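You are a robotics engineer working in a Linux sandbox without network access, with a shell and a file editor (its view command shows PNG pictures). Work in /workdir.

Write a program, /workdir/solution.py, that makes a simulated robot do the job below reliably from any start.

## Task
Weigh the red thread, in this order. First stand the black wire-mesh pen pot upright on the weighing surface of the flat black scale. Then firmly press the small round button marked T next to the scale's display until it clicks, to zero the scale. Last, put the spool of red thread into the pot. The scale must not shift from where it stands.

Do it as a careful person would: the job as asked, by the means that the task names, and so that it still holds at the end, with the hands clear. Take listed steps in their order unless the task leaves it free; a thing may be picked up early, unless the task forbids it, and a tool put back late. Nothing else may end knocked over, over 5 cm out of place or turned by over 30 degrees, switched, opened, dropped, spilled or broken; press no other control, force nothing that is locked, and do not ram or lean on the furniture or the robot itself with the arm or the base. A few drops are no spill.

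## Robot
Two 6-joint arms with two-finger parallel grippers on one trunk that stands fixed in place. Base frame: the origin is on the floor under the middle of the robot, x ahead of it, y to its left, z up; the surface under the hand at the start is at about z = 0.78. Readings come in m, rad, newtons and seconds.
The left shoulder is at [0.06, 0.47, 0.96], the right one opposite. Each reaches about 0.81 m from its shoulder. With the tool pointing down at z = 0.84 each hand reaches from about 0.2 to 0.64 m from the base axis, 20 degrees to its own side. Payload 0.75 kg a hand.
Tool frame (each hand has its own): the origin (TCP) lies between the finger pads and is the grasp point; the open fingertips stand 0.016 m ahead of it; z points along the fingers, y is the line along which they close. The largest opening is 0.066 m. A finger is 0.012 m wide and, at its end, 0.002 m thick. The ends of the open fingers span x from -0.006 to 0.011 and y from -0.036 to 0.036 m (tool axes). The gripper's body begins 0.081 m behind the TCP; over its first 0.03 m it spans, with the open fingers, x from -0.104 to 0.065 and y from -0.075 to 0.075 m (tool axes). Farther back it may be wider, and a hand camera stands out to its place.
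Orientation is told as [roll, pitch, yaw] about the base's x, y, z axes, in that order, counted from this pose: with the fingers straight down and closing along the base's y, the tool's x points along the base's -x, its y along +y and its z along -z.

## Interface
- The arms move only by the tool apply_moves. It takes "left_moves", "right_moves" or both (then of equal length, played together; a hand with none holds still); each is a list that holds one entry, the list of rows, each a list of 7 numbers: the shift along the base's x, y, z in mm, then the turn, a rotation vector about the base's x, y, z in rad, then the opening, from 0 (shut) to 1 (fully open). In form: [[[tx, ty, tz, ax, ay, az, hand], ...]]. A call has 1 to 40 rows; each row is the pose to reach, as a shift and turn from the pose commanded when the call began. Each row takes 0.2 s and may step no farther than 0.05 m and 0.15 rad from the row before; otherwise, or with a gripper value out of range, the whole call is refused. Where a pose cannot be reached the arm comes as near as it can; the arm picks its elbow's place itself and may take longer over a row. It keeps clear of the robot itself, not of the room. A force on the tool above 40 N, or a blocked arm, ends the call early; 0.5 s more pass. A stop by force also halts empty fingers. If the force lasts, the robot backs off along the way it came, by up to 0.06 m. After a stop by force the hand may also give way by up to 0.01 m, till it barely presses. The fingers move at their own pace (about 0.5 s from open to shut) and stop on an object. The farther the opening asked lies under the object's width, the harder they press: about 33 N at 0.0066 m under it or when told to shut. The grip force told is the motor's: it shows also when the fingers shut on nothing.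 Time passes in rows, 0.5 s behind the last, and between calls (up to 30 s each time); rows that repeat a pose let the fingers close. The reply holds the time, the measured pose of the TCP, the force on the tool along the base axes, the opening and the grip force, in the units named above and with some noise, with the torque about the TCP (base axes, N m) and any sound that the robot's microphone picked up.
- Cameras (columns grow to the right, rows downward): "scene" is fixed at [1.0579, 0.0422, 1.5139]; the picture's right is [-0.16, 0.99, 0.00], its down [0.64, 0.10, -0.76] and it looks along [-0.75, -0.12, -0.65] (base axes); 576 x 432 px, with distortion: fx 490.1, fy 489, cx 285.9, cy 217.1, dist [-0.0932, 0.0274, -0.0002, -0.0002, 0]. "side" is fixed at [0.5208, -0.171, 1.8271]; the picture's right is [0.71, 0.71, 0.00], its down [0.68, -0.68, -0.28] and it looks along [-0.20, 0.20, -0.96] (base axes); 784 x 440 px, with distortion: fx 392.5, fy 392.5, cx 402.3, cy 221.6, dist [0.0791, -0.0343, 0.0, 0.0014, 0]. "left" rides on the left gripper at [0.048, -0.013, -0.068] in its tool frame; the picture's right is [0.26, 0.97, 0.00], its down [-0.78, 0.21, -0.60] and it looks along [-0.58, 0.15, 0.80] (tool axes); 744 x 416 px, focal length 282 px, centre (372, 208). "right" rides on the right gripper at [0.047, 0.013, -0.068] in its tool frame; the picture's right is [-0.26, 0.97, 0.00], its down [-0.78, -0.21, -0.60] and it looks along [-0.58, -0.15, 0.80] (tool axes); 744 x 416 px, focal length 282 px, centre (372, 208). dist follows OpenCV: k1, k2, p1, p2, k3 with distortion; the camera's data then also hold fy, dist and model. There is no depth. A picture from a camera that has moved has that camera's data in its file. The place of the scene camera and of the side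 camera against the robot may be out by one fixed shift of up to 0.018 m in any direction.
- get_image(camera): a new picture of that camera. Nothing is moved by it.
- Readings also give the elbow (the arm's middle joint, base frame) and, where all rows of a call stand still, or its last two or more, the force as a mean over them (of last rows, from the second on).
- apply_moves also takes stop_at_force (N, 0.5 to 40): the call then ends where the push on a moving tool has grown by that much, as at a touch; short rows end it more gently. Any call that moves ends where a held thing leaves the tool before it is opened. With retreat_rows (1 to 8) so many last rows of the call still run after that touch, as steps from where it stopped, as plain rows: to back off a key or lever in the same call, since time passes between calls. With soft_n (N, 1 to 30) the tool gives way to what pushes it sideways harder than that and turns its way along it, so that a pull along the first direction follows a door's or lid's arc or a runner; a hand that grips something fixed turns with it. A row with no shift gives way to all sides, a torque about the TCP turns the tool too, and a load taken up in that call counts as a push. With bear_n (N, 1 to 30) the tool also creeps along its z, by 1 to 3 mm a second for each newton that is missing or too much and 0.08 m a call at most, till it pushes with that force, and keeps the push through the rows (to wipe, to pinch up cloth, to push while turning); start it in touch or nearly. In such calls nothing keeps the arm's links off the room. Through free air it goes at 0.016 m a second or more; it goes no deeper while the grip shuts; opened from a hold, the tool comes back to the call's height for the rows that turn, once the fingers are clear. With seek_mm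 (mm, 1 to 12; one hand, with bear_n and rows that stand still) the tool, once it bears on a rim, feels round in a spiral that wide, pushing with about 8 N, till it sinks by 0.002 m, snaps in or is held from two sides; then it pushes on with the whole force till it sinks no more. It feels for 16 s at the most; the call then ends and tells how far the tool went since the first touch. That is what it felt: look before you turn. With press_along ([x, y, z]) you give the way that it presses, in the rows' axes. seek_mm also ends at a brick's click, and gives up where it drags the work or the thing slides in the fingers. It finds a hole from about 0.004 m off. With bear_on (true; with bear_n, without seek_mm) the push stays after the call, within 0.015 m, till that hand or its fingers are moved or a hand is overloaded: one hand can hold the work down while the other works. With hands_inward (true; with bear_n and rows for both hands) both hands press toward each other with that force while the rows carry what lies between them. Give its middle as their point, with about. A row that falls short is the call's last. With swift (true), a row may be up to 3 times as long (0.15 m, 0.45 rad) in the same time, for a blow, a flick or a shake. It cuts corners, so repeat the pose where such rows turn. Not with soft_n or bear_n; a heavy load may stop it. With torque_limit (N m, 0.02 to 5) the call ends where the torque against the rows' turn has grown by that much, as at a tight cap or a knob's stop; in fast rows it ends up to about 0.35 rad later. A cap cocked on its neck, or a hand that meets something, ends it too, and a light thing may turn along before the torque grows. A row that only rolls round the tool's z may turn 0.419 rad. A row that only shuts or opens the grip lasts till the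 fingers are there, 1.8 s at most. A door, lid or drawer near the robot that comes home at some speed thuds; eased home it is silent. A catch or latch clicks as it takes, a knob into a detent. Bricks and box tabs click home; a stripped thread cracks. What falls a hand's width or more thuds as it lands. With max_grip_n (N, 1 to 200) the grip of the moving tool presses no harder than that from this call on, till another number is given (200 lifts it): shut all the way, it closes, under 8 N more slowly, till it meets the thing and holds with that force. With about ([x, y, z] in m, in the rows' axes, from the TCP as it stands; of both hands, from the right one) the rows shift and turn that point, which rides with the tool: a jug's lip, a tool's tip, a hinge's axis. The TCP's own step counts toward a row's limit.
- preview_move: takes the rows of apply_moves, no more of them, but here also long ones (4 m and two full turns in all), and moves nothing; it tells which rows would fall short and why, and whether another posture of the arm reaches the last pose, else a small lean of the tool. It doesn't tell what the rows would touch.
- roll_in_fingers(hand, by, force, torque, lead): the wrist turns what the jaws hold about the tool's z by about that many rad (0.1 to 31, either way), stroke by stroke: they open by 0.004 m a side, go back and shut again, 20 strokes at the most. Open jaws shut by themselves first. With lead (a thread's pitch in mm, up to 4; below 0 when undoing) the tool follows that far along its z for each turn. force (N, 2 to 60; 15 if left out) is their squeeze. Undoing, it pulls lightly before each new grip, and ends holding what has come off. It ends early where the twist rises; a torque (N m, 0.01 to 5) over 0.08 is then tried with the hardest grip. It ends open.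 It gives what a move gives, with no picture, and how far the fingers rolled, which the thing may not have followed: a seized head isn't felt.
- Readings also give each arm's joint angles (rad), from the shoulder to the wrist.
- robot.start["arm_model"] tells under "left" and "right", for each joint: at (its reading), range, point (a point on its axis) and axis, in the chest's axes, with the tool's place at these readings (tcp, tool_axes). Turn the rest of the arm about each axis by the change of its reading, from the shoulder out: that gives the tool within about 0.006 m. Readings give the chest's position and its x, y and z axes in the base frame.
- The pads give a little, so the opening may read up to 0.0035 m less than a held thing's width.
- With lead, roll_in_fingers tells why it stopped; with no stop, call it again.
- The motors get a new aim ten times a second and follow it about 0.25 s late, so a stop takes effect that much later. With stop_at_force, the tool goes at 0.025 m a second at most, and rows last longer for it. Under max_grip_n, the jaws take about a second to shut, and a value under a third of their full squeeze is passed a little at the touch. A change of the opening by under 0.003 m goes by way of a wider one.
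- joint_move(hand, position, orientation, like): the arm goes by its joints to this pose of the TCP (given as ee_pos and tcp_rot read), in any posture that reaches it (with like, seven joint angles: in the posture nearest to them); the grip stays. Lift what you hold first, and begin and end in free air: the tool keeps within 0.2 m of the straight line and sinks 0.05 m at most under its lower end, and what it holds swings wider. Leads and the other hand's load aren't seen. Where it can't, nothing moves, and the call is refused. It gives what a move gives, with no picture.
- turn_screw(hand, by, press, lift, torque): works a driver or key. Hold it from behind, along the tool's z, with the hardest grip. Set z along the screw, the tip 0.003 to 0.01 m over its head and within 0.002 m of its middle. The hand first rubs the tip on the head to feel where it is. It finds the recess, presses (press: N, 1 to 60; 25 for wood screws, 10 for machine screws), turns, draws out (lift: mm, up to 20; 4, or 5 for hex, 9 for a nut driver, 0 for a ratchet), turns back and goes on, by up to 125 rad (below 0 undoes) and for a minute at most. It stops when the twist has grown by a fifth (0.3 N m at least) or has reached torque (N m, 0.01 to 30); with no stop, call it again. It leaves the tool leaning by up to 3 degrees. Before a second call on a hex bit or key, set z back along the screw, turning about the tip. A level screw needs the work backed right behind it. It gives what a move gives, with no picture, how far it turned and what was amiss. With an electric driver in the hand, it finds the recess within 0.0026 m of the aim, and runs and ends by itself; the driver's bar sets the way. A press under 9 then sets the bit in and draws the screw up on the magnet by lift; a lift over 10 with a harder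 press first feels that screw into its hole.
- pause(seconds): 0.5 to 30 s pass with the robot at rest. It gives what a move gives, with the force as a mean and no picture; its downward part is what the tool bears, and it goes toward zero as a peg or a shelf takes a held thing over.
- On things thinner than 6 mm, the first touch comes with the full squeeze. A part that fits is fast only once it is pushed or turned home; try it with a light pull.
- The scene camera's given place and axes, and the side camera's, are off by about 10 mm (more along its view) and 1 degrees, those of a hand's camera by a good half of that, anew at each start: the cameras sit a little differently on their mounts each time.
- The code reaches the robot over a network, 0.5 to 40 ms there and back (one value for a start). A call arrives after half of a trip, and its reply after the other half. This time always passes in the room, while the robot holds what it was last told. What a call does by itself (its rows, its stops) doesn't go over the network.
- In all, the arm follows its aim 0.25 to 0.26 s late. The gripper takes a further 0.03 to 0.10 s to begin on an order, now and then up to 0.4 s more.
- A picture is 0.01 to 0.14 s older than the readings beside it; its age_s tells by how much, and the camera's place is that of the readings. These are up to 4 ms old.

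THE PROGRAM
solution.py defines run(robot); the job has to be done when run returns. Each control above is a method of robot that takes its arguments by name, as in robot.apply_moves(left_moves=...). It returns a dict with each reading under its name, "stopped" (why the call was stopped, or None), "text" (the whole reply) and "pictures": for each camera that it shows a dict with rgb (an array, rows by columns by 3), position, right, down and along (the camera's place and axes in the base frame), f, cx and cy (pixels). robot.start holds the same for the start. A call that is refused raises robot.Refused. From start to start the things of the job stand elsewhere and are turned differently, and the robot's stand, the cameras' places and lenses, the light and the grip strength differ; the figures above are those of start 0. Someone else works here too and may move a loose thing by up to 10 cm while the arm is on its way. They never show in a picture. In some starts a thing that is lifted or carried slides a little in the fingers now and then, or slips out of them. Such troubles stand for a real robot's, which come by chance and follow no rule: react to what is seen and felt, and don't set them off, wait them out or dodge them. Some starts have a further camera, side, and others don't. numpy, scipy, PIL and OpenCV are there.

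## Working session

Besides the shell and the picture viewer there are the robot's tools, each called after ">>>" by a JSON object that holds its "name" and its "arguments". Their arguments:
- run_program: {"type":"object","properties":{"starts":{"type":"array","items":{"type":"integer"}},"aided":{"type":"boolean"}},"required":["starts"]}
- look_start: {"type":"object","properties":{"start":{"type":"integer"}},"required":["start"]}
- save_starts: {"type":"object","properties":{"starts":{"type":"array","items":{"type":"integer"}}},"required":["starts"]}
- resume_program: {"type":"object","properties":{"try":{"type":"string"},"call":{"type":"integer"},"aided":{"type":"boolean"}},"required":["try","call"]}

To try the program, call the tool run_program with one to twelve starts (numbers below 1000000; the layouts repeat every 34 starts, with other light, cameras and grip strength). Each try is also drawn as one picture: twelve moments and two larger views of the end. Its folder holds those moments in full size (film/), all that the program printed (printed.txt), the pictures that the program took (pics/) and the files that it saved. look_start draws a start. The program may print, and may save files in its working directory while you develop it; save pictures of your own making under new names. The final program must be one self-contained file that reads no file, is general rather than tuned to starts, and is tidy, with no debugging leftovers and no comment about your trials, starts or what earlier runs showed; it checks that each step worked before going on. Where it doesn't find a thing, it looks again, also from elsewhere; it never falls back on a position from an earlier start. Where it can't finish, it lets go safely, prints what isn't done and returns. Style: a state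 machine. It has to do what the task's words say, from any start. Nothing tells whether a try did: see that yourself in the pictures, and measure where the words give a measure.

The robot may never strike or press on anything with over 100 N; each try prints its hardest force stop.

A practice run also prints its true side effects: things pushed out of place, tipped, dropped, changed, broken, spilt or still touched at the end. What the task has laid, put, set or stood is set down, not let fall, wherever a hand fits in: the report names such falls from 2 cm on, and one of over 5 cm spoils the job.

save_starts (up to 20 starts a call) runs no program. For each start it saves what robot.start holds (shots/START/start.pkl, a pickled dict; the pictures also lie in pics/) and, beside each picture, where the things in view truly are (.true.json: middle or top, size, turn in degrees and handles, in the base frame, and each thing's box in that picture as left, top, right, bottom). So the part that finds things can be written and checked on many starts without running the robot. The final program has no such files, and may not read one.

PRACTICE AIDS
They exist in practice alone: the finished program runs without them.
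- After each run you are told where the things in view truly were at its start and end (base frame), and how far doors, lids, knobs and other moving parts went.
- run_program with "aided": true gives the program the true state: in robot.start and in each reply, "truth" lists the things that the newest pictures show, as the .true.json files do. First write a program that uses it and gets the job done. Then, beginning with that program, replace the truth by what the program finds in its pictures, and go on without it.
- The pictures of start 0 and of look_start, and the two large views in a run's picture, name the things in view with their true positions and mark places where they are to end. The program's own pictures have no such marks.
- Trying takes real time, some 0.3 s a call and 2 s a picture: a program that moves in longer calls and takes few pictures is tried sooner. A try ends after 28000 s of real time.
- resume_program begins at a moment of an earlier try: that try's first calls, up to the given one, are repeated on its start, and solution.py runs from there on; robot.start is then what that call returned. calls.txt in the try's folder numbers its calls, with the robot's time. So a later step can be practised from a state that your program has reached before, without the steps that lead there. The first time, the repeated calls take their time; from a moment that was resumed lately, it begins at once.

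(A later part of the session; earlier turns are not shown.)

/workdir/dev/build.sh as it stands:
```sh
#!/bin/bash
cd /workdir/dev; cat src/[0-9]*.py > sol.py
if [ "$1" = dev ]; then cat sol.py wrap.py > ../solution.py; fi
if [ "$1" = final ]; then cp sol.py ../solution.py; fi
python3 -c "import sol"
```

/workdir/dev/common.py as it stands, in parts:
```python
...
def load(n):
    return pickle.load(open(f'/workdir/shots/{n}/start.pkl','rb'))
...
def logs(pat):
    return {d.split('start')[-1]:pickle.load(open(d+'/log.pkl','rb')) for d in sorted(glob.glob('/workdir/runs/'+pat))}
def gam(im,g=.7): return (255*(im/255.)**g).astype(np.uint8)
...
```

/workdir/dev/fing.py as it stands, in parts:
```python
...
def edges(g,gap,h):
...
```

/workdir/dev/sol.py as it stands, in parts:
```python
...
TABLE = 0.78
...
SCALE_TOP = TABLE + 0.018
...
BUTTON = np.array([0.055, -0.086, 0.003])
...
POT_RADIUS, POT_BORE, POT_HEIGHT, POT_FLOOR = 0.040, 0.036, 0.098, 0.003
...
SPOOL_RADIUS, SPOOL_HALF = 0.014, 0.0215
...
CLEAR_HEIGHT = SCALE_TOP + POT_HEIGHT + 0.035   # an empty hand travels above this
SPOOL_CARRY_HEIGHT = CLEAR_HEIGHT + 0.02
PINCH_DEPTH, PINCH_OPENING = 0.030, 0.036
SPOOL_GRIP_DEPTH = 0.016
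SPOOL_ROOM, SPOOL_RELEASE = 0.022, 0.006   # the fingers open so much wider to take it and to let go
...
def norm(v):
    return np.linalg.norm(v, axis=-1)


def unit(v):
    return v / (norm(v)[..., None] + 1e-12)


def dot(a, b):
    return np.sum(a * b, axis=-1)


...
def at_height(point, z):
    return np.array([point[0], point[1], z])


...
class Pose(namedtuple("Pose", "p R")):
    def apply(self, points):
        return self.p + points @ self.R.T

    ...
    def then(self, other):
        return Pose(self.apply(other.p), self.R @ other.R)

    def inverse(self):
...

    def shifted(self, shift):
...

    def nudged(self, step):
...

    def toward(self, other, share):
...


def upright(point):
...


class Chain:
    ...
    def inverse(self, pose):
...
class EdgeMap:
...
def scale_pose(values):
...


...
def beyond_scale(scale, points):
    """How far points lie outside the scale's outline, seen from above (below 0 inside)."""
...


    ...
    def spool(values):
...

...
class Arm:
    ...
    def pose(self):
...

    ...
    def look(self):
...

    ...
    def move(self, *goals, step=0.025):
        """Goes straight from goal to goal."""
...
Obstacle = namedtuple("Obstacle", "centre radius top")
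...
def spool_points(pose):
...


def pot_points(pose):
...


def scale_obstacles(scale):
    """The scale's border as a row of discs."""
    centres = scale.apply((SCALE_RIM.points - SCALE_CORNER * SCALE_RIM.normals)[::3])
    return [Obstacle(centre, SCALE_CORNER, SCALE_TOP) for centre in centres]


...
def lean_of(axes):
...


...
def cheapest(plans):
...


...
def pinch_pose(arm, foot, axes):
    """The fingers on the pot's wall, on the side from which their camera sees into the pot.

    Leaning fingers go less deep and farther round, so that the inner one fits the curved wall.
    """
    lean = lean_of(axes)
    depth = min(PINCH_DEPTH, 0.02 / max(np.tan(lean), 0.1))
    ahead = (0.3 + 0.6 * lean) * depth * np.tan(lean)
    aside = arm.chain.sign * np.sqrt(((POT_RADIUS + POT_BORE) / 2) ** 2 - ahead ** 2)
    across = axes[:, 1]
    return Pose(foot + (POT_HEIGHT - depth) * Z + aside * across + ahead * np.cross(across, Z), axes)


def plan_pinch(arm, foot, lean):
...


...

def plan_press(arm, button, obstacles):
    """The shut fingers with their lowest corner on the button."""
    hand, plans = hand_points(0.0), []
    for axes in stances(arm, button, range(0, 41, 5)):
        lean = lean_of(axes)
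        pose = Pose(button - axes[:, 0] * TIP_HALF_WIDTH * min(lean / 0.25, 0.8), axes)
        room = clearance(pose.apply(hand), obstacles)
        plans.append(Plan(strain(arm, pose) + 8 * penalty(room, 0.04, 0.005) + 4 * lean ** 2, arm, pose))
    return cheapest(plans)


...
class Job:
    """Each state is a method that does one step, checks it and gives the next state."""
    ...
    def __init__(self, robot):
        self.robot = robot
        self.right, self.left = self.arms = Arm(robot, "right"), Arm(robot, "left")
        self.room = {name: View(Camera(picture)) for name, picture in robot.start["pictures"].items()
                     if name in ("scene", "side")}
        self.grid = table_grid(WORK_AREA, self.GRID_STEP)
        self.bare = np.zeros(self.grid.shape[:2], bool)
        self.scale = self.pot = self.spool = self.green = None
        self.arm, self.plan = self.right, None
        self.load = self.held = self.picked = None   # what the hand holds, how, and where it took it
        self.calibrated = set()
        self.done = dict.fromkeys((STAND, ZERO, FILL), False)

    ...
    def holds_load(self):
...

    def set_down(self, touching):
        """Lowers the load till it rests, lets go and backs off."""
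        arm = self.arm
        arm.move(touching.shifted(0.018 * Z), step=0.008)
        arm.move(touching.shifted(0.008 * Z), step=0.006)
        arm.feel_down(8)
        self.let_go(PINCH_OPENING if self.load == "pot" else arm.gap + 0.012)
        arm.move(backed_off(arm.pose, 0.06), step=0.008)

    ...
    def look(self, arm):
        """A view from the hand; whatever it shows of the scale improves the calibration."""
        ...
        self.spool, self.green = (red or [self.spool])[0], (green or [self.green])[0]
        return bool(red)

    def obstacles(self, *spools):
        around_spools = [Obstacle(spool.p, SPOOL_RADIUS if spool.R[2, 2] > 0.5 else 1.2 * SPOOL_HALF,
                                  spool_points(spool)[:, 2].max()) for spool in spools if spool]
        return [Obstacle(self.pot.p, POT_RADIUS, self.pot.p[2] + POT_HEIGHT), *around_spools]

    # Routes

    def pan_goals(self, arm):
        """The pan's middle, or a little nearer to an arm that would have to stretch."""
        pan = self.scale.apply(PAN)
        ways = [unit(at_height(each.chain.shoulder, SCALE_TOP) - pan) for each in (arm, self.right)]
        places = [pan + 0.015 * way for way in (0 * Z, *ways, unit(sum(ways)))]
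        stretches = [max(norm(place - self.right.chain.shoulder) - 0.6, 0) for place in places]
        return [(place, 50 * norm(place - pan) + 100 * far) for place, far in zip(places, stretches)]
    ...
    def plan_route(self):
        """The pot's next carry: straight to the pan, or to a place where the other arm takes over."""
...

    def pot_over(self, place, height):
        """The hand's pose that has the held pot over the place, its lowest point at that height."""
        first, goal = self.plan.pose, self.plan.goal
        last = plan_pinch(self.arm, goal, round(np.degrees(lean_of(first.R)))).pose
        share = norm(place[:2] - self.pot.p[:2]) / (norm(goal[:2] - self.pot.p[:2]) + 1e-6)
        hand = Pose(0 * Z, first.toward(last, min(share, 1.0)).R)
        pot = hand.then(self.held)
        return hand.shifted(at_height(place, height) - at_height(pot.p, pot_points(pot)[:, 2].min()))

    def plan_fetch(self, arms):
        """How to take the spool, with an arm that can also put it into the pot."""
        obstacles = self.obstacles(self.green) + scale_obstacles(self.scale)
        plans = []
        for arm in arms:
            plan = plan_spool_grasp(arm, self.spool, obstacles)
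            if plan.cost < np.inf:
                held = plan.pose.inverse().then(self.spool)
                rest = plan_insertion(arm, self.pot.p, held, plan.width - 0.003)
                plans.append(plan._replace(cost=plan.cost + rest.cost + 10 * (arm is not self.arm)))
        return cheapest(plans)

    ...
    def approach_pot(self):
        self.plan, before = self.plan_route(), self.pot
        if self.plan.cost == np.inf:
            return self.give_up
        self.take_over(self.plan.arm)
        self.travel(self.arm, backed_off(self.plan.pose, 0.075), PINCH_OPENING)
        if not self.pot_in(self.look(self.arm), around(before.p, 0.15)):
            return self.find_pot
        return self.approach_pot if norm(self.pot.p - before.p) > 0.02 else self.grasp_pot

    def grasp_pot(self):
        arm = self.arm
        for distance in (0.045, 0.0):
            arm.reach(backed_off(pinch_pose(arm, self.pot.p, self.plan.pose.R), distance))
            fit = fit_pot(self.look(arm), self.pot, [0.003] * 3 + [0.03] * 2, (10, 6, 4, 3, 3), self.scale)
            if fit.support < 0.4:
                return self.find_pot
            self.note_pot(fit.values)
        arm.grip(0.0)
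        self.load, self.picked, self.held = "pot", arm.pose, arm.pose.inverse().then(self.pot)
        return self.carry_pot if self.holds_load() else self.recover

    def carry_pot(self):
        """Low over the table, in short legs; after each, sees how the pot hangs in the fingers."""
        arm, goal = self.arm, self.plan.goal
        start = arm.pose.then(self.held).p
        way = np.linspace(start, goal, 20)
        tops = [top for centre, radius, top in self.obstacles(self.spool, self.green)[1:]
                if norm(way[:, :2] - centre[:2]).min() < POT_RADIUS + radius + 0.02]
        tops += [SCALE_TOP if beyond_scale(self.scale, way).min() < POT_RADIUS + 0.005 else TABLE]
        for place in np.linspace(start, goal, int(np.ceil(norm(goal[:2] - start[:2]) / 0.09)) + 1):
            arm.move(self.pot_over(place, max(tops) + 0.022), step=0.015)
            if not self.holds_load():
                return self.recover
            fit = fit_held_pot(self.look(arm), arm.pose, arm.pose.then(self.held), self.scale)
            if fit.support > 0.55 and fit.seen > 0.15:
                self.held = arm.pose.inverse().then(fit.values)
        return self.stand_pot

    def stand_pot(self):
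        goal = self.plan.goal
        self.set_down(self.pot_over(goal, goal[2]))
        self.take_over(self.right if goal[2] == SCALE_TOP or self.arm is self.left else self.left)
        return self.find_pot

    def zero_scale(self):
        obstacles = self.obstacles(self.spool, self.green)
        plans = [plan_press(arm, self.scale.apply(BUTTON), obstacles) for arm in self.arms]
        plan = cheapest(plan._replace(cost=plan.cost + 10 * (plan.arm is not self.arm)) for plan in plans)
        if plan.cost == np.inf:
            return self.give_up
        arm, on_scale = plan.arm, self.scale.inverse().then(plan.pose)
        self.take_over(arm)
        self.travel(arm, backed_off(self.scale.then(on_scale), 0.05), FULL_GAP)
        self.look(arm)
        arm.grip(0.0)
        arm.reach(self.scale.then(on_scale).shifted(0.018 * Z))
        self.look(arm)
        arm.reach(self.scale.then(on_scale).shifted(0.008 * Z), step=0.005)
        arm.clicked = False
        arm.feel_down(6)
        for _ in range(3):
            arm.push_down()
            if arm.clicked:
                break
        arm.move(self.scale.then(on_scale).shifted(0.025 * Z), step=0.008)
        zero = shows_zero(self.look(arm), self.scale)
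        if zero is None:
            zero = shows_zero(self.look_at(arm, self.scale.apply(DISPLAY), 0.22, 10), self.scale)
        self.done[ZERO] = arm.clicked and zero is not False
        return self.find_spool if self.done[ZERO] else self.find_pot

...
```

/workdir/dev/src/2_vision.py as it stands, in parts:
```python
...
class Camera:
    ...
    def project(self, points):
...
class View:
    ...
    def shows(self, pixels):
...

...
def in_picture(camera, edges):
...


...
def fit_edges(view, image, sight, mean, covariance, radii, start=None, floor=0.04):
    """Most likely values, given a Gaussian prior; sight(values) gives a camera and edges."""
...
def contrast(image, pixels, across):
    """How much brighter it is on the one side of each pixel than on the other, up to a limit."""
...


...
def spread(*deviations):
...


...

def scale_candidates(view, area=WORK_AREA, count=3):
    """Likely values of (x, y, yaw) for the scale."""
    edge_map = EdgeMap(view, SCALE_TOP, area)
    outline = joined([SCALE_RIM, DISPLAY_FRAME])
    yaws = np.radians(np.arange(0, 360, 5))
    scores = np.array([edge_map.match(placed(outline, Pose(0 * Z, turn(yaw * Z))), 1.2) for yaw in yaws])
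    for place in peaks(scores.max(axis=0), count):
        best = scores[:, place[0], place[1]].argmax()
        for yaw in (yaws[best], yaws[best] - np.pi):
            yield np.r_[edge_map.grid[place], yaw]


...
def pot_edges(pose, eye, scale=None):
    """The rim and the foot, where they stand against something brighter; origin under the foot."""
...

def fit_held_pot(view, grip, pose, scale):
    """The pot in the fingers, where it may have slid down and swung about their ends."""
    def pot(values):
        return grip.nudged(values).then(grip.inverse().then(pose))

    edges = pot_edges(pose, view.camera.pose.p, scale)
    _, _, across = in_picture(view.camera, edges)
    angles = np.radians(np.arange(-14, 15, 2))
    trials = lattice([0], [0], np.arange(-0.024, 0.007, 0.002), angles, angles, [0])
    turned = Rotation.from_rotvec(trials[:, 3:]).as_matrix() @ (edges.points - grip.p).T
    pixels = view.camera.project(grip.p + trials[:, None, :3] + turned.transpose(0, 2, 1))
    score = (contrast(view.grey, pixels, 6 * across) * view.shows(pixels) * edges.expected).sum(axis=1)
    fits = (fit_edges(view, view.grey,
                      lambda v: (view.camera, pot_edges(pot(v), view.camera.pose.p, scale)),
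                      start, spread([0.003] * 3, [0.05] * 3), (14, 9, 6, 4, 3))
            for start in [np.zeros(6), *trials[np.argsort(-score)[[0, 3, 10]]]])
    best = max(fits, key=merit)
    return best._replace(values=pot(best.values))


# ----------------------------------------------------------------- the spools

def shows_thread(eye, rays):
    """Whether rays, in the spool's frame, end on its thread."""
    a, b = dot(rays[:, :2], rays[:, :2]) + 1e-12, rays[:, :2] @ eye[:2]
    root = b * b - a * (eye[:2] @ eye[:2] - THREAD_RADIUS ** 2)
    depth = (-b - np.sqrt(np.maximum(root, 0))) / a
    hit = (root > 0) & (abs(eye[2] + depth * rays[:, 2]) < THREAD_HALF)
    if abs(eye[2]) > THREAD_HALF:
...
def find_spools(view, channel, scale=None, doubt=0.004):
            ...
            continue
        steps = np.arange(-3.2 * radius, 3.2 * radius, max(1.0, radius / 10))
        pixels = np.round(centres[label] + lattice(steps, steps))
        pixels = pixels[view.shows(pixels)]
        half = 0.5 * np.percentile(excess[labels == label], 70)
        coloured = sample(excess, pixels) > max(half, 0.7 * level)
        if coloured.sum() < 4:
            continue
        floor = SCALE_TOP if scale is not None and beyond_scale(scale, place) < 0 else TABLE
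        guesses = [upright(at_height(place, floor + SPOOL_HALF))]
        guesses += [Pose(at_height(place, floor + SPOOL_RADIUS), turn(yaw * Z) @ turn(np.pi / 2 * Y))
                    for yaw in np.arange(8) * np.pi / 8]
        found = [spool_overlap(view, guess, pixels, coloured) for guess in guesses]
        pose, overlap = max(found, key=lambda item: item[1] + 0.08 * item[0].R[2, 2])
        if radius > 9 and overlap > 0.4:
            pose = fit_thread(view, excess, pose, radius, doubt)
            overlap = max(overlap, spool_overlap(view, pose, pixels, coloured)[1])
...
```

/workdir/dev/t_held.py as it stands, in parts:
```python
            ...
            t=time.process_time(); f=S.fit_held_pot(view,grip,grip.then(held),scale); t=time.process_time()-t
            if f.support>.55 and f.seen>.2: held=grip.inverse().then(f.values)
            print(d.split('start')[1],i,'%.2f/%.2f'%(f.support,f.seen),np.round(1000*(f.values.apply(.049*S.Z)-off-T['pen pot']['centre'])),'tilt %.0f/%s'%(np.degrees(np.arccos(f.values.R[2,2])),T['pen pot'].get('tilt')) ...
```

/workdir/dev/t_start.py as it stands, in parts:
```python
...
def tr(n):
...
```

>>> {"name": "run_program", "arguments": {"starts": [13,22,16,18,24,25], "aided": true}}

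```text
start 13: the program ran to its end; ended at 94 s after 52 calls; force stops 0; side effects: none; picture: runs/009_start13/film.png
truly, at the start (base frame, m): pen pot middle [0.39, 0.15, 0.829], turned -179.0 degrees; parcel scale pan top [0.429, -0.097, 0.798], turned -98.0 degrees; parcel scale tare button middle [0.318, -0.138, 0.799], slid to -0.0 (shut 0.0, open 0.002); thread spool middle [0.476, -0.386, 0.801], turned 62.0 degrees; parcel scale middle [0.411, -0.095, 0.789], turned -98.0 degrees; thread spool middle [0.385, -0.39, 0.801], turned -90.0 degrees
truly, at the end (base frame, m): pen pot middle [0.382, 0.254, 0.829], turned 144.0 degrees; parcel scale pan top [0.429, -0.097, 0.798], turned -98.0 degrees; parcel scale tare button middle [0.318, -0.138, 0.799], slid to -0.0 (shut 0.0, open 0.002); thread spool middle [0.476, -0.386, 0.801], turned 62.0 degrees; parcel scale middle [0.411, -0.095, 0.789], turned -98.0 degrees; thread spool middle [0.385, -0.39, 0.801], turned -90.0 degrees; cream fringe purse middle [0.683, 0.29, 0.792]; blue fringe purse middle [0.694, 0.127, 0.792]
truly, parts that move: parcel scale tare button slides from 0 (shut) to 2 (open) mm: -0 at the start, -0 to -0 on the way, -0 at the end
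lean 34 gap 14.2 t1: 1/t20/g4.0 -1/t20/g4.0 -0/t20/g4.0 -1/t20/g4.0 -1/t21/g4.0 0/t20/g4.0 0/t21/g4.0 -0/t21/g4.0 -0/t21/g3.9 -1/t20/g4.3
Not done: stand the pot on the scale; zero the scale; put the red thread into the pot

start 22: the program ran to its end; ended at 63 s after 35 calls; force stops 0; side effects: none; picture: runs/009_start22/film.png
truly, at the start (base frame, m): pen pot middle [0.466, 0.055, 0.829], turned 175.0 degrees; parcel scale pan top [0.428, -0.1, 0.798], turned -90.0 degrees; parcel scale tare button middle [0.324, -0.155, 0.799], slid to -0.0 (shut 0.0, open 0.002); thread spool middle [0.507, -0.297, 0.801], turned 78.0 degrees; parcel scale middle [0.41, -0.1, 0.789], turned -90.0 degrees; thread spool middle [0.33, -0.33, 0.801], turned -90.0 degrees; pack of black mini mesh middle [0.711, -0.36, 0.877]
truly, at the end (base frame, m): pen pot middle [0.444, 0.045, 0.829], turned -154.0 degrees; parcel scale pan top [0.428, -0.1, 0.798], turned -90.0 degrees; parcel scale tare button middle [0.324, -0.155, 0.799], slid to -0.0 (shut 0.0, open 0.002); thread spool middle [0.507, -0.297, 0.801], turned 78.0 degrees; parcel scale middle [0.41, -0.1, 0.789], turned -90.0 degrees; blue fringe purse middle [0.694, 0.127, 0.792]; thread spool middle [0.33, -0.33, 0.801], turned -90.0 degrees; upper inner right basket middle [0.472, -0.116, 0.545], turned -90.0 degrees; cream fringe purse middle [0.683, 0.29, 0.792]
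truly, parts that move: parcel scale tare button slides from 0 (shut) to 2 (open) mm: -0 at the start, -0 to -0 on the way, -0 at the end
lean 30 gap 10.9 t2: 0/t10/g6.2 -1/t10/g6.2 1/t10/g6.2 -0/t11/g6.1 -0/t10/g6.1 -1/t11/g6.1 -1/t14/g5.2 1/t15/g5.1 -0/t15/g5.1 -1/t15/g5.1
Not done: stand the pot on the scale; zero the scale; put the red thread into the pot

start 16: the program ran to its end; ended at 89 s after 48 calls; force stops 0; side effects: none; picture: runs/009_start16/film.png
truly, at the start (base frame, m): pen pot middle [0.448, 0.167, 0.829], turned -39.0 degrees; parcel scale pan top [0.414, -0.076, 0.798], turned -107.0 degrees; parcel scale tare button middle [0.299, -0.098, 0.799], slid to -0.0 (shut 0.0, open 0.002); thread spool middle [0.433, -0.301, 0.801], turned 33.0 degrees; parcel scale middle [0.397, -0.071, 0.789], turned -107.0 degrees; thread spool middle [0.301, -0.28, 0.801], turned -90.0 degrees
truly, at the end (base frame, m): pen pot middle [0.363, 0.138, 0.829], turned -43.0 degrees; parcel scale pan top [0.414, -0.076, 0.798], turned -107.0 degrees; parcel scale tare button middle [0.299, -0.098, 0.799], slid to -0.0 (shut 0.0, open 0.002); thread spool middle [0.433, -0.301, 0.801], turned 33.0 degrees; parcel scale middle [0.397, -0.071, 0.789], turned -107.0 degrees; thread spool middle [0.301, -0.28, 0.801], turned -90.0 degrees; blue fringe purse middle [0.694, 0.177, 0.792]; upper inner right basket middle [0.472, -0.066, 0.545], turned -90.0 degrees
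truly, parts that move: parcel scale tare button slides from 0 (shut) to 2 (open) mm: -0 at the start, -0 to -0 on the way, -0 at the end
lean 25 gap 5.7 t2: -33/t3/g2.1 -35/t2/g2.0 -34/t2/g2.0 -34/t2/g2.0 -33/t2/g2.0 -33/t2/g2.0 -36/t2/g2.0 -37/t1/g2.0 -37/t1/g2.0 -37/t1/g2.0
Not done: stand the pot on the scale; zero the scale; put the red thread into the pot

start 18: the program ran to its end; ended at 81 s after 43 calls; force stops 0; side effects: pen pot was let fall 4 cm into its place; picture: runs/009_start18/film.png
truly, at the start (base frame, m): pen pot middle [0.4, 0.031, 0.829], turned -41.0 degrees; parcel scale pan top [0.434, -0.183, 0.798], turned -70.0 degrees; parcel scale tare button middle [0.355, -0.27, 0.799], slid to -0.0 (shut 0.0, open 0.002); thread spool middle [0.467, -0.458, 0.801], turned 174.0 degrees; parcel scale middle [0.417, -0.189, 0.789], turned -70.0 degrees; thread spool middle [0.385, -0.448, 0.801], turned -90.0 degrees; pack of black mini mesh middle [0.711, -0.41, 0.877]
truly, at the end (base frame, m): pen pot middle [0.332, -0.06, 0.829], turned -32.0 degrees; parcel scale pan top [0.434, -0.183, 0.798], turned -70.0 degrees; parcel scale tare button middle [0.355, -0.27, 0.799], slid to -0.0 (shut 0.0, open 0.002); thread spool middle [0.467, -0.458, 0.801], turned 174.0 degrees; parcel scale middle [0.417, -0.189, 0.789], turned -70.0 degrees; thread spool middle [0.385, -0.448, 0.801], turned -90.0 degrees; upper inner right basket middle [0.472, -0.166, 0.545], turned -90.0 degrees
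truly, parts that move: parcel scale tare button slides from 0 (shut) to 2 (open) mm: -0 at the start, -0 to -0 on the way, -0 at the end
lean 21 gap 3.7 t7: 1/t6/g3.6 -0/t6/g3.6 0/t7/g3.4 1/t6/g3.4 -1/t6/g3.6 0/t7/g3.6 0/t7/g3.6 -0/t6/g3.2 -0/t7/g3.2 0/t7/g3.2
Not done: stand the pot on the scale; zero the scale; put the red thread into the pot

start 24: the program ran to its end; ended at 85 s after 44 calls; force stops 0; side effects: none; picture: runs/009_start24/film.png
truly, at the start (base frame, m): pen pot middle [0.407, 0.149, 0.829], turned -80.0 degrees; parcel scale pan top [0.463, -0.042, 0.798], turned -93.0 degrees; parcel scale tare button middle [0.356, -0.092, 0.799], slid to -0.0 (shut 0.0, open 0.002); thread spool middle [0.472, -0.197, 0.801], turned -134.0 degrees; parcel scale middle [0.445, -0.041, 0.789], turned -93.0 degrees; thread spool middle [0.435, -0.342, 0.801], turned -90.0 degrees
truly, at the end (base frame, m): pen pot middle [0.388, 0.2, 0.829], turned -97.0 degrees; parcel scale pan top [0.463, -0.042, 0.798], turned -93.0 degrees; parcel scale tare button middle [0.356, -0.092, 0.799], slid to -0.0 (shut 0.0, open 0.002); thread spool middle [0.472, -0.197, 0.801], turned -134.0 degrees; parcel scale middle [0.445, -0.041, 0.789], turned -93.0 degrees; thread spool middle [0.435, -0.342, 0.801], turned -90.0 degrees; blue fringe purse middle [0.744, 0.178, 0.792]
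truly, parts that move: parcel scale tare button slides from 0 (shut) to 2 (open) mm: -0 at the start, -0 to -0 on the way, -0 at the end
lean 25 gap 6.0 t7: 1/t11/g3.0 0/t11/g3.0 -0/t11/g3.0 0/t11/g3.0 -0/t11/g3.0 -0/t11/g3.0 1/t11/g3.0 1/t11/g3.0 -0/t11/g3.0 1/t11/g3.0
Not done: stand the pot on the scale; zero the scale; put the red thread into the pot

start 25: the program ran to its end; ended at 80 s after 44 calls; force stops 0; side effects: pen pot was let fall 4 cm into its place; picture: runs/009_start25/film.png
truly, at the start (base frame, m): pen pot middle [0.483, 0.138, 0.829], turned 179.0 degrees; parcel scale pan top [0.423, -0.125, 0.798], turned -91.0 degrees; parcel scale tare button middle [0.318, -0.179, 0.799], slid to -0.0 (shut 0.0, open 0.002); thread spool middle [0.509, -0.419, 0.801], turned -143.0 degrees; parcel scale middle [0.405, -0.125, 0.789], turned -91.0 degrees; thread spool middle [0.426, -0.38, 0.801], turned -90.0 degrees; white headband middle [0.759, 0.647, 0.887]; pack of black mini mesh middle [0.711, -0.41, 0.877]
truly, at the end (base frame, m): pen pot middle [0.439, 0.173, 0.829], turned 172.0 degrees; parcel scale pan top [0.423, -0.125, 0.798], turned -91.0 degrees; parcel scale tare button middle [0.318, -0.179, 0.799], slid to -0.0 (shut 0.0, open 0.002); thread spool middle [0.509, -0.419, 0.801], turned -143.0 degrees; parcel scale middle [0.405, -0.125, 0.789], turned -91.0 degrees; thread spool middle [0.426, -0.38, 0.801], turned -90.0 degrees; blue fringe purse middle [0.694, 0.078, 0.792]; cream fringe purse middle [0.683, 0.241, 0.792]
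truly, parts that move: parcel scale tare button slides from 0 (shut) to 2 (open) mm: -0 at the start, -0 to -0 on the way, -0 at the end
lean 15 gap 3.6 t7: 1/t7/g3.6 1/t7/g3.4 0/t6/g3.4 1/t6/g3.4 -1/t6/g3.4 1/t6/g3.3 1/t6/g3.3 0/t6/g3.3 0/t6/g3.3 1/t6/g3.3
Not done: stand the pot on the scale; zero the scale; put the red thread into the pot
```

```bash
cd /workdir/dev; cat > t_grips.py <<'E'
import sys
from common import *
import sol as S
rows=[]
for d in sorted(sum((glob.glob('/workdir/runs/'+a) for a in sys.argv[1:]),[])):
    L=[e for e in pickle.load(open(d+'/log.pkl','rb')) if 'grip' in e]; cur=None
    for e in L:
        grip=S.Pose(*e['grip']); T=e['truth'].get('pen pot')
        if e['state']=='grasp_pot':
            f=e.get('fits'); 
            if not f: continue
            v=S.Pose(*f[-1][1]); rim=v.apply(S.POT_HEIGHT*S.Z); rel=grip.p-rim; y=grip.R[:,1]
            cur=dict(run=d.split('/')[-1].replace('start',''),arm=e['cam'][0],lean=np.degrees(S.lean_of(grip.R)),depth=-rel[2]*1000,ahead=1000*rel@np.cross(y,S.Z),aside=1000*abs(rel@y),z0=T['centre'][2]-grip.p[2],seq=[]); 
        if e['state']=='carry_pot' and cur:
            if not cur['seq']: rows.append(cur)
            cur['seq'].append((round(1000*(T['centre'][2]-grip.p[2]-cur['z0'])),T['tilt'],round(1000*e['gap'],1)))
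for r in sorted(rows,key=lambda r:r['lean']):
    print('%s %s L%.0f d%.0f a%.0f s%.0f'%tuple(r[k] for k in('run','arm','lean','depth','ahead','aside')),' '.join('%d/t%d/g%.1f'%s for s in (r['seq'] if min(s[0] for s in r['seq'])<-5 else r['seq'][:1]+r['seq'][-1:])))
E
python3 t_grips.py '00[4-8]*'
```

```text
008_11 r L15 d31 a4 s37 -1/t1/g3.2 -2/t2/g3.2
008_8 l L15 d29 a4 s39 -1/t0/g4.1 0/t1/g4.1
007_9 r L15 d29 a4 s38 1/t2/g3.9 -8/t4/g4.2 -7/t4/g4.2 -8/t4/g4.2
008_15 l L15 d29 a4 s38 1/t1/g3.8 2/t0/g3.8
008_15 r L20 d31 a5 s38 4/t7/g3.6 4/t7/g3.6
008_12 r L20 d31 a6 s37 -1/t0/g3.9 -1/t0/g3.9
007_1 l L20 d30 a3 s39 4/t5/g3.1 3/t5/g3.1 -7/t5/g2.1
008_6 r L20 d30 a5 s37 0/t1/g3.5 0/t1/g3.8
007_0 l L20 d29 a6 s37 4/t6/g3.1 4/t6/g3.1
007_23 l L20 d30 a7 s37 0/t0/g4.1 0/t0/g4.1
008_12 l L20 d30 a7 s38 2/t3/g2.8 1/t2/g2.8
007_23 r L20 d28 a5 s38 4/t6/g3.4 2/t7/g3.4
007_9 l L21 d29 a6 s39 4/t7/g3.5 3/t7/g3.3
008_14 l L25 d30 a8 s35 2/t2/g5.0 1/t2/g5.0
007_1 r L25 d29 a6 s38 0/t4/g2.8 -9/t7/g2.4 -10/t6/g2.4 -10/t6/g2.4
008_17 l L25 d30 a9 s38 3/t4/g3.1 3/t4/g3.1
007_30 l L25 d32 a9 s35 -2/t5/g2.5 -2/t5/g2.4
008_18 r L25 d31 a8 s39 3/t6/g3.3 4/t6/g3.3
008_8 r L25 d29 a8 s35 -2/t0/g4.4 -3/t0/g4.4
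007_0 r L29 d31 a7 s37 2/t2/g5.9 3/t2/g5.9
008_13 l L30 d30 a11 s38 0/t1/g5.7 -25/t1/g2.8 -26/t1/g2.3
008_26 l L30 d31 a10 s36 4/t8/g3.8 4/t8/g3.8
007_30 r L30 d30 a10 s35 3/t6/g3.6 4/t7/g3.2
008_14 r L30 d29 a10 s37 1/t2/g6.4 0/t3/g5.9
008_20 r L30 d30 a12 s38 0/t1/g5.0 0/t1/g5.0
008_22 r L30 d29 a12 s36 -25/t5/g3.7 -29/t24/g3.7
007_2 l L35 d30 a13 s38 2/t11/g3.6 0/t11/g3.6
```

```bash
cd /workdir/dev; python3 - <<'E'
p='src/2_vision.py'; s=open(p).read()
old=s[s.index('def fit_held_pot'):s.index('# ----------------------------------------------------------------- the spools')]
new='''def fit_held_pot(view, grip, pose, scale):
    """The pot in the fingers, where it may have slid and swung about their ends."""
    def sight(values):
        return view.camera, pot_edges(grip.nudged(values).then(held), view.camera.pose.p, scale)

    def scores(trials):
        turned = Rotation.from_rotvec(trials[:, 3:]).as_matrix() @ (edges.points - grip.p).T
        pixels = view.camera.project(grip.p + trials[:, None, :3] + turned.transpose(0, 2, 1))
        along = unit(np.roll(pixels, -1, axis=1) - np.roll(pixels, 1, axis=1))
        normals = along[..., ::-1] * [-1, 1] * handedness
        return (contrast(view.grey, pixels, 6 * normals) * view.shows(pixels) * edges.expected).sum(axis=1)

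    held, (_, edges) = grip.inverse().then(pose), (None, pot_edges(pose, view.camera.pose.p, scale))
    _, along, across = in_picture(view.camera, edges)
    handedness = dot(along[:, ::-1] * [-1, 1], across)[:, None]
    draw = np.random.default_rng(0).normal
    size = np.array([0.004, 0.004, 0.010, 0.09, 0.09, 0.12])
    trials = draw(-0.008 * np.eye(6)[2], size, (2500, 6))
    for share in (0.4, 0.2):
        trials = trials[np.argsort(-scores(trials))[:20]]
        trials = np.vstack([trials, draw(np.repeat(trials, 50, axis=0), share * size)])
    fits = (fit_edges(view, view.grey, sight, start, spread([0.003] * 3, [0.05] * 3), (10, 6, 4, 3))
            for start in [np.zeros(6), *trials[np.argsort(-scores(trials))[[0, 3, 10]]]])
    best = max(fits, key=merit)
    return best._replace(values=grip.nudged(best.values).then(held))


'''
new=new.replace("held, (_, edges) = grip.inverse().then(pose), (None, pot_edges(pose, view.camera.pose.p, scale))","held, edges = grip.inverse().then(pose), pot_edges(pose, view.camera.pose.p, scale)")
s=s.replace(old,new); open(p,'w').write(s)
E
./build.sh
python3 - <<'E'
p='/workdir/dev/t_held.py'; s=open(p).read()
s=s[:s.index("            print(")]+'''            err=1000*(f.values.apply(.049*S.Z)-off-T['pen pot']['centre']); ti=np.degrees(np.arccos(f.values.R[2,2]))
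            out.append([f.support,f.seen,err[2],ti-T['pen pot'].get('tilt'),t])
            if f.support<.55 or abs(err[2])>4 or abs(out[-1][3])>4: print(d.split('start')[1],i,'%.2f/%.2f'%(f.support,f.seen),np.round(err),'tilt %.0f/%s'%(ti,T['pen pot'].get('tilt')))
out=np.array(out); print(len(out),out.mean(0),out.std(0))
'''
s=s.replace("if f.support>.55 and f.seen>.2","if f.support>.4")
open(p,'w').write(s)
E
OMP_NUM_THREADS=1 python3 t_held.py '00[678]*'
```

```text
26 12 0.55/0.57 [-0. -1. -1.] tilt 8/8
8 12 0.55/0.55 [ 0. -2.  1.] tilt 1/0
96 [0.7009 0.4495 0.6728 0.3811 0.7508] [0.0782 0.1213 1.1242 0.6156 0.0502]
```

```bash
cd /workdir/dev; python3 - <<'E'
p='src/1_geometry.py'; s=open(p).read()
s=s.replace("SPOOL_GRIP_DEPTH = 0.016","SPOOL_GRIP_DEPTH = 0.021")
s=s.replace("SPOOL_CARRY_HEIGHT = CLEAR_HEIGHT + 0.02\n","SPOOL_CARRY_HEIGHT = CLEAR_HEIGHT + 0.02\nPOT_LIFT, POT_LIFT_OVER_THINGS = 0.020, 0.030\n")
s=s.replace("PINCH_DEPTH, PINCH_OPENING = 0.030, 0.036","PINCH_DEPTH, LEAST_PINCH_DEPTH, PINCH_OPENING = 0.030, 0.013, 0.036")
open(p,'w').write(s)
p='src/4_plan.py'; s=open(p).read()
s=s.replace("depth = min(PINCH_DEPTH, 0.02 / max(np.tan(lean), 0.1))","depth = np.clip(0.0135 / max(np.tan(lean), 0.1), 0.020, PINCH_DEPTH)")
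s=s.replace('''def plan_press(''','''def pot_stops(start, goal, scale, obstacles):
    """Where the carried pot halts, and how high: only over places where it could be stood."""
    way = np.linspace(start, goal, int(norm(goal[:2] - start[:2]) / 0.01) + 2)
    heights = np.full(len(way), TABLE + POT_LIFT)
    heights[beyond_scale(scale, way) < POT_RADIUS + 0.015] = SCALE_TOP + POT_LIFT_OVER_THINGS
    for centre, radius, top in obstacles:
        heights[norm(way[:, :2] - centre[:2]) < POT_RADIUS + radius + 0.015] = top + POT_LIFT_OVER_THINGS
    over_things = heights > TABLE + POT_LIFT
    halts = [0]
    for k in range(1, len(way) - 1):
        if not over_things[k] and (over_things[k - 1] or over_things[k + 1] or k - halts[-1] > 8):
            halts.append(k)
    stops = []
    for first, last in zip(halts, halts[1:] + [len(way) - 1]):
        height = heights[first:last + 1].max()
        if not stops or stops[-1][2] != height:
            stops.append(at_height(way[first], height))
        stops.append(at_height(way[last], height))
    return stops


def plan_press(''')
open(p,'w').write(s)
p='src/5_job.py'; s=open(p).read()
old=s[s.index('    def pot_over'):s.index('    def plan_fetch')]
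s=s.replace(old,'''    def pot_at(self, place, axes):
        """The hand's pose that has the held pot's foot at the place, with no point of it lower."""
        hand = Pose(0 * Z, axes)
        pot = hand.then(self.held)
        return hand.shifted(place - at_height(pot.p, pot_points(pot)[:, 2].min()))

''')
old=s[s.index('    def carry_pot'):s.index('    def zero_scale')]
s=s.replace(old,'''    def carry_pot(self):
        """Low and in short legs; where the pot has slid far, it is stood down for a new grip."""
        arm, goal = self.arm, self.plan.goal
        first, start = arm.pose, arm.pose.then(self.held).p
        last = plan_pinch(arm, goal, round(np.degrees(lean_of(self.plan.pose.R)))).pose
        for stop in pot_stops(start, goal, self.scale, self.spool_obstacles(self.spool, self.green)):
            share = norm(stop[:2] - start[:2]) / (norm(goal[:2] - start[:2]) + 1e-6)
            arm.move(self.pot_at(stop, first.toward(last, share).R), step=0.015)
            if not self.holds_load():
                return self.recover
            fit = fit_held_pot(self.look(arm), arm.pose, arm.pose.then(self.held), self.scale)
            if fit.support > 0.4:
                self.held = arm.pose.inverse().then(fit.values)
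            depth = POT_HEIGHT - self.held.inverse().p[2]
            if (fit.support <= 0.4 or depth < LEAST_PINCH_DEPTH) and share < 0.99 and self.regrips < 3:
                self.regrips += 1
                self.plan = self.plan._replace(goal=at_height(stop, TABLE if share else self.pot.p[2]))
                break
        return self.stand_pot

    def stand_pot(self):
        self.set_down(self.pot_at(self.plan.goal, self.arm.pose.R))
        return self.find_pot

''')
old=s[s.index('    def obstacles'):s.index('    # Routes')]
s=s.replace(old,'''    def pot_obstacle(self):
        return Obstacle(self.pot.p, POT_RADIUS, self.pot.p[2] + POT_HEIGHT)

''')
s=s.replace("self.spool_obstacles(","spool_obstacles(")
s=s.replace("obstacles = self.obstacles(self.green) + scale_obstacles(self.scale)","obstacles = [self.pot_obstacle(), *spool_obstacles(self.green), *scale_obstacles(self.scale)]")
s=s.replace("obstacles = self.obstacles(self.spool, self.green)","obstacles = [self.pot_obstacle(), *spool_obstacles(self.spool, self.green)]")
s=s.replace('''        plans = [plan_press(arm, self.scale.apply(BUTTON), obstacles) for arm in self.arms]
        plan = cheapest(plan._replace(cost=plan.cost + 10 * (plan.arm is not self.arm)) for plan in plans)
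''','''        plan = cheapest(plan_press(arm, self.scale.apply(BUTTON), obstacles) for arm in self.arms)
''')
s=s.replace("        self.calibrated = set()\n","        self.calibrated, self.regrips = set(), 0\n")
s=s.replace('''        arm.move(touching.shifted(0.018 * Z), step=0.008)
        arm.move(touching.shifted(0.008 * Z), step=0.006)
''','''        if arm.pose.p[2] < touching.p[2] + 0.016:
            arm.move(touching.shifted(0.018 * Z), step=0.008)
        arm.move(touching.shifted(0.006 * Z), step=0.006)
''')
open(p,'w').write(s)
p='src/4_plan.py'; s=open(p).read()
s=s.replace('''def scale_obstacles(scale):''','''def spool_obstacles(*spools):
    return [Obstacle(spool.p, SPOOL_RADIUS if spool.R[2, 2] > 0.5 else 1.2 * SPOOL_HALF,
                     spool_points(spool)[:, 2].max()) for spool in spools if spool]


def scale_obstacles(scale):''')
open(p,'w').write(s)
E
./build.sh dev
cat > t_all.py <<'E'
import sys
from common import *
import sol as S
from t_start import tr
class R: pass
for n in range(int(sys.argv[1]),int(sys.argv[2])):
    r=R(); r.start=load(n); T=tr(n); J=S.Job(r); J.scale=S.scale_pose(T['scale']); J.pot=S.upright(S.at_height(T['pot'],.78))
    G=np.dstack([J.grid,0*J.grid[...,0]]); J.bare=(S.beyond_scale(J.scale,G)>.008)&(G[...,0]>.3)&(G[...,0]<.6)
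    o=[str(n)]
    for k in range(3):
        p=J.plan_route()
        if p.cost==np.inf: o.append('INF'); break
        o.append('%s L%.0f c%.0f %d'%(p.arm.name[0],np.degrees(S.lean_of(p.pose.R)),p.cost,len(S.pot_stops(J.pot.p,p.goal,J.scale,[])))); J.pot=S.upright(p.goal)
        if p.goal[2]>.79: break
    J.spool=S.upright(T['red']); J.green=S.upright(T['green'])
    ob=[J.pot_obstacle(),*S.spool_obstacles(J.spool,J.green)]
    p=S.cheapest(S.plan_press(a,J.scale.apply(S.BUTTON),ob) for a in J.arms); o.append('P%s%.0f'%(p.arm.name[0],p.cost))
    p=J.plan_fetch(J.arms); o.append('F%s%.0f'%(p.arm and p.arm.name[0],p.cost))
    print(' | '.join(o))
E
(OMP_NUM_THREADS=1 python3 t_all.py 0 17 > /tmp/a.txt & OMP_NUM_THREADS=1 python3 t_all.py 17 34 > /tmp/b.txt; wait); paste /tmp/a.txt /tmp/b.txt | column -t -s $'\t'
```

```text
bash: column: command not found
```

```bash
paste /tmp/a.txt /tmp/b.txt | sed 's/ | /|/g'
```

```text
0|l L15 c16 4|r L30 c8 2|Pr2|Fr25	17|l L25 c6 4|Pr2|Fr22
1|l L20 c11 3|r L25 c2 4|Pr2|Fr22	18|r L25 c3 4|Pr3|Fr19
2|l L35 c19 6|Pr2|Fr29	19|l L25 c7 5|Pr2|Fr21
3|r L25 c3 5|Pr2|Fr21	20|l L25 c8 4|Pr2|Fr23
4|r L25 c4 5|Pr3|Fr19	21|l L30 c9 5|Pr2|Fr20
5|l L15 c11 3|r L25 c3 2|Pr2|Fr22	22|r L30 c8 4|Pr3|Fr21
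6|r L20 c2 4|Pr3|Fr19	23|l L20 c9 4|r L20 c1 4|Pr3|Fr20
7|r L30 c7 4|Pr3|Fr21	24|l L25 c7 4|Pr2|Fr22
8|l L20 c9 3|r L20 c1 4|Pr3|Fr20	25|l L20 c10 3|r L20 c1 4|Pr3|Fr20
9|l L20 c9 3|r L20 c1 4|Pr3|Fr20	26|l L30 c8 5|Pr3|Fr20
10|l L30 c7 4|Pr3|Fr21	27|r L30 c9 4|Pr2|Fr23
11|r L15 c0 5|Pr4|Fr19	28|l L20 c9 4|r L20 c1 4|Pr3|Fr20
12|l L20 c9 4|r L20 c1 4|Pr3|Fr21	29|l L30 c9 4|Pr3|Fr21
13|l L30 c9 5|Pr2|Fr21	30|l L25 c24 3|r L30 c14 2|Pr2|Fr27
14|l L25 c12 3|r L25 c2 4|Pr2|Fr23	31|l L20 c9 4|r L20 c1 4|Pr3|Fr19
15|l L15 c9 4|r L20 c1 4|Pr3|Fr20	32|l L20 c6 4|Pr2|Fr25
16|l L25 c6 5|Pr2|Fr21	33|r L35 c9 4|Pr3|Fr21
```

```bash
cd /workdir/dev; python3 - <<'E'
p='src/5_job.py'; s=open(p).read()
s=s.replace('''                self.plan = self.plan._replace(goal=at_height(stop, TABLE if share else self.pot.p[2]))
''','''                self.plan = self.plan._replace(goal=at_height(stop, floor_under(stop, self.scale)))
''')
open(p,'w').write(s)
p='src/2_vision.py'; s=open(p).read()
s=s.replace('''def scale_candidates(''','''def floor_under(point, scale):
    return SCALE_TOP if scale and beyond_scale(scale, point) < 0 else TABLE


def scale_candidates(''')
s=s.replace("floor = SCALE_TOP if scale is not None and beyond_scale(scale, place) < 0 else TABLE","floor = floor_under(place, scale)")
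open(p,'w').write(s)
E
./build.sh dev
```

```text
(no output)
```

>>> {"name": "run_program", "arguments": {"starts": [13,22,16,18,27,33], "aided": true}}

```text
start 13: the program ran to its end; ended at 175 s after 93 calls; force stops 0; side effects: none; picture: runs/010_start13/film.png
truly, at the start (base frame, m): pen pot middle [0.39, 0.15, 0.829], turned -179.0 degrees; parcel scale pan top [0.429, -0.097, 0.798], turned -98.0 degrees; parcel scale tare button middle [0.318, -0.138, 0.799], slid to -0.0 (shut 0.0, open 0.002); thread spool middle [0.476, -0.386, 0.801], turned 62.0 degrees; parcel scale middle [0.411, -0.095, 0.789], turned -98.0 degrees; thread spool middle [0.385, -0.39, 0.801], turned -90.0 degrees
truly, at the end (base frame, m): pen pot middle [0.434, -0.072, 0.847], turned 113.0 degrees; parcel scale pan top [0.429, -0.097, 0.798], turned -98.0 degrees; parcel scale tare button middle [0.319, -0.138, 0.799], slid to -0.0 (shut 0.0, open 0.002); thread spool middle [0.448, -0.056, 0.823], turned 97.0 degrees; parcel scale middle [0.411, -0.095, 0.789], turned -98.0 degrees; thread spool middle [0.385, -0.39, 0.801], turned -90.0 degrees
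truly, parts that move: parcel scale tare button slides from 0 (shut) to 2 (open) mm: -0 at the start, -0 to 2 on the way, -0 at the end; front flap of the cork carton turns from 0 (shut) to 110 (open) degrees: 78 at the start, 78 to 78 on the way, 78 at the end
Not done: put the red thread into the pot
fisc fipo appo grpo capo stpo fipo zesc fisp apsp grsp casp puspin chre fisp apsp giup finish

start 22: the program ran to its end; ended at 202 s after 110 calls; force stops 0; side effects: none; picture: runs/010_start22/film.png
truly, at the start (base frame, m): pen pot middle [0.466, 0.055, 0.829], turned 175.0 degrees; parcel scale pan top [0.428, -0.1, 0.798], turned -90.0 degrees; parcel scale tare button middle [0.324, -0.155, 0.799], slid to -0.0 (shut 0.0, open 0.002); thread spool middle [0.507, -0.297, 0.801], turned 78.0 degrees; parcel scale middle [0.41, -0.1, 0.789], turned -90.0 degrees; thread spool middle [0.33, -0.33, 0.801], turned -90.0 degrees; pack of black mini mesh middle [0.711, -0.36, 0.877]
truly, at the end (base frame, m): pen pot middle [0.434, -0.087, 0.847], turned 128.0 degrees; parcel scale pan top [0.428, -0.1, 0.798], turned -90.0 degrees; parcel scale tare button middle [0.324, -0.155, 0.799], slid to -0.0 (shut 0.0, open 0.002); thread spool middle [0.449, -0.072, 0.823], turned 100.0 degrees; parcel scale middle [0.41, -0.1, 0.789], turned -90.0 degrees; thread spool middle [0.33, -0.33, 0.801], turned -90.0 degrees
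truly, parts that move: parcel scale tare button slides from 0 (shut) to 2 (open) mm: -0 at the start, -0 to 2 on the way, -0 at the end
fisc fipo appo appo grpo capo stpo fipo appo grpo capo stpo fipo zesc fisp apsp grsp casp puspin chre finish

start 16: the program ran to its end; ended at 162 s after 85 calls; force stops 0; side effects: none; picture: runs/010_start16/film.png
truly, at the start (base frame, m): pen pot middle [0.448, 0.167, 0.829], turned -39.0 degrees; parcel scale pan top [0.414, -0.076, 0.798], turned -107.0 degrees; parcel scale tare button middle [0.299, -0.098, 0.799], slid to -0.0 (shut 0.0, open 0.002); thread spool middle [0.433, -0.301, 0.801], turned 33.0 degrees; parcel scale middle [0.397, -0.071, 0.789], turned -107.0 degrees; thread spool middle [0.301, -0.28, 0.801], turned -90.0 degrees
truly, at the end (base frame, m): pen pot middle [0.407, -0.066, 0.847], turned -92.0 degrees; parcel scale pan top [0.414, -0.076, 0.798], turned -107.0 degrees; parcel scale tare button middle [0.299, -0.098, 0.799], slid to -0.0 (shut 0.0, open 0.002); thread spool middle [0.42, -0.05, 0.823], turned 57.0 degrees; parcel scale middle [0.397, -0.071, 0.789], turned -107.0 degrees; thread spool middle [0.301, -0.28, 0.801], turned -90.0 degrees
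truly, parts that move: parcel scale tare button slides from 0 (shut) to 2 (open) mm: -0 at the start, -0 to 2 on the way, -0 at the end
fisc fipo appo grpo capo stpo fipo zesc fisp apsp grsp casp puspin chre finish

start 18: the program ran to its end; ended at 152 s after 85 calls; force stops 0; side effects: none; picture: runs/010_start18/film.png
truly, at the start (base frame, m): pen pot middle [0.4, 0.031, 0.829], turned -41.0 degrees; parcel scale pan top [0.434, -0.183, 0.798], turned -70.0 degrees; parcel scale tare button middle [0.355, -0.27, 0.799], slid to -0.0 (shut 0.0, open 0.002); thread spool middle [0.467, -0.458, 0.801], turned 174.0 degrees; parcel scale middle [0.417, -0.189, 0.789], turned -70.0 degrees; thread spool middle [0.385, -0.448, 0.801], turned -90.0 degrees; pack of black mini mesh middle [0.711, -0.41, 0.877]
truly, at the end (base frame, m): pen pot middle [0.432, -0.172, 0.847], turned -66.0 degrees; parcel scale pan top [0.434, -0.183, 0.798], turned -70.0 degrees; parcel scale tare button middle [0.355, -0.27, 0.799], slid to -0.0 (shut 0.0, open 0.002); thread spool middle [0.427, -0.173, 0.823], turned -150.0 degrees; parcel scale middle [0.417, -0.189, 0.789], turned -70.0 degrees; thread spool middle [0.385, -0.448, 0.801], turned -90.0 degrees
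truly, parts that move: parcel scale tare button slides from 0 (shut) to 2 (open) mm: -0 at the start, -0 to 2.1 on the way, -0 at the end
fisc recover fisc fipo appo grpo capo stpo fipo zesc fisp apsp grsp casp puspin chre finish

start 27: the program ran to its end; ended at 143 s after 77 calls; force stops 0; side effects: none; picture: runs/010_start27/film.png
truly, at the start (base frame, m): pen pot middle [0.39, 0.114, 0.829], turned 105.0 degrees; parcel scale pan top [0.506, -0.106, 0.798], turned -42.0 degrees; parcel scale tare button middle [0.477, -0.22, 0.799], slid to -0.0 (shut 0.0, open 0.002); thread spool middle [0.438, -0.336, 0.801], turned -111.0 degrees; parcel scale middle [0.494, -0.119, 0.789], turned -42.0 degrees; thread spool middle [0.385, -0.344, 0.801], turned -90.0 degrees
truly, at the end (base frame, m): pen pot middle [0.509, -0.108, 0.847], turned 96.0 degrees; parcel scale pan top [0.506, -0.106, 0.798], turned -42.0 degrees; parcel scale tare button middle [0.477, -0.22, 0.799], slid to -0.0 (shut 0.0, open 0.002); thread spool middle [0.525, -0.095, 0.823], turned -102.0 degrees; parcel scale middle [0.494, -0.119, 0.789], turned -42.0 degrees; thread spool middle [0.385, -0.344, 0.801], turned -90.0 degrees
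truly, parts that move: parcel scale tare button slides from 0 (shut) to 2 (open) mm: -0 at the start, -0 to 2 on the way, -0 at the end; front flap of the cork carton turns from 0 (shut) to 110 (open) degrees: 78 at the start, 78 to 78 on the way, 78 at the end
fisc fipo appo grpo capo stpo fipo zesc fisp apsp apsp grsp casp puspin chre finish

start 33: the program ran to its end; ended at 137 s after 77 calls; force stops 0; side effects: none; picture: runs/010_start33/film.png
truly, at the start (base frame, m): pen pot middle [0.476, 0.057, 0.829], turned -29.0 degrees; parcel scale pan top [0.45, -0.113, 0.798], turned -88.0 degrees; parcel scale tare button middle [0.348, -0.172, 0.799], slid to -0.0 (shut 0.0, open 0.002); thread spool middle [0.477, -0.318, 0.801], turned -129.0 degrees; parcel scale middle [0.432, -0.114, 0.789], turned -88.0 degrees; thread spool middle [0.385, -0.356, 0.801], turned -90.0 degrees
truly, at the end (base frame, m): pen pot middle [0.45, -0.112, 0.847], turned -81.0 degrees; parcel scale pan top [0.45, -0.113, 0.798], turned -88.0 degrees; parcel scale tare button middle [0.348, -0.172, 0.799], slid to -0.0 (shut 0.0, open 0.002); thread spool middle [0.466, -0.097, 0.823], turned -106.0 degrees; parcel scale middle [0.432, -0.114, 0.789], turned -88.0 degrees; thread spool middle [0.385, -0.356, 0.801], turned -90.0 degrees
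truly, parts that move: parcel scale tare button slides from 0 (shut) to 2 (open) mm: -0 at the start, -0 to 2 on the way, -0 at the end
fisc fipo appo appo grpo capo stpo fipo zesc fisp apsp grsp casp puspin chre finish
```

```bash
cd /workdir/dev; python3 t_grips.py '010*'; grep -H "stopped" ../runs/010*/trace.txt | cut -c1-220; grep -h -A12 "== carry_spool" ../runs/010*/trace.txt | grep -E "fit_held_spool|find_pot" | awk '{printf "%s %s  ", substr($1,1,8), $NF} /spool/{n++} END{print ""}'
```

```text
010_18 r L25 d31 a6 s37 4/t6/g3.7 4/t7/g3.6
010_16 l L25 d28 a7 s37 2/t2/g3.7 -9/t5/g2.7 -9/t5/g2.7 -9/t5/g2.7 -8/t5/g2.7
010_22 r L30 d23 a8 s36 0/t1/g5.5 0/t1/g5.5
010_27 r L30 d23 a8 s36 1/t4/g4.6 2/t5/g4.5
010_22 l L30 d22 a7 s38 -1/t1/g4.2 -21/t1/g2.2
010_13 l L30 d20 a9 s38 -2/t1/g4.2 -1/t1/g4.2
010_33 r L35 d21 a9 s37 -1/t1/g4.3 -3/t8/g3.2
../runs/010_start18/trace.txt:  #2 l n24 d[-16.4, 529.5, -19.3] g1.00  F [-0.01, -1.74, -8.11] gap 0.0661 {'stopped': 'stopped in row 24 (left hand): the arm was blocked; the commanded pose is now the measured one'}
fit_held 0.93/1.00  find_pot 0.93/0.32  find_pot 0.94/0.29  fit_held 0.96/1.00  find_pot 0.62/0.33  find_pot 0.89/0.25  fit_held 0.94/1.00  find_pot 0.70/0.26  find_pot 0.94/0.19  fit_held 0.94/1.00  find_pot 0.57/0.36  find_pot 0.92/0.27  fit_held 0.98/1.00  find_pot 0.83/0.29  find_pot 0.91/0.26  fit_held 0.97/1.00  find_pot 0.74/0.30  find_pot 0.95/0.24  fit_held 0.92/1.00  find_pot 0.80/0.34  find_pot 0.98/0.30  
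```

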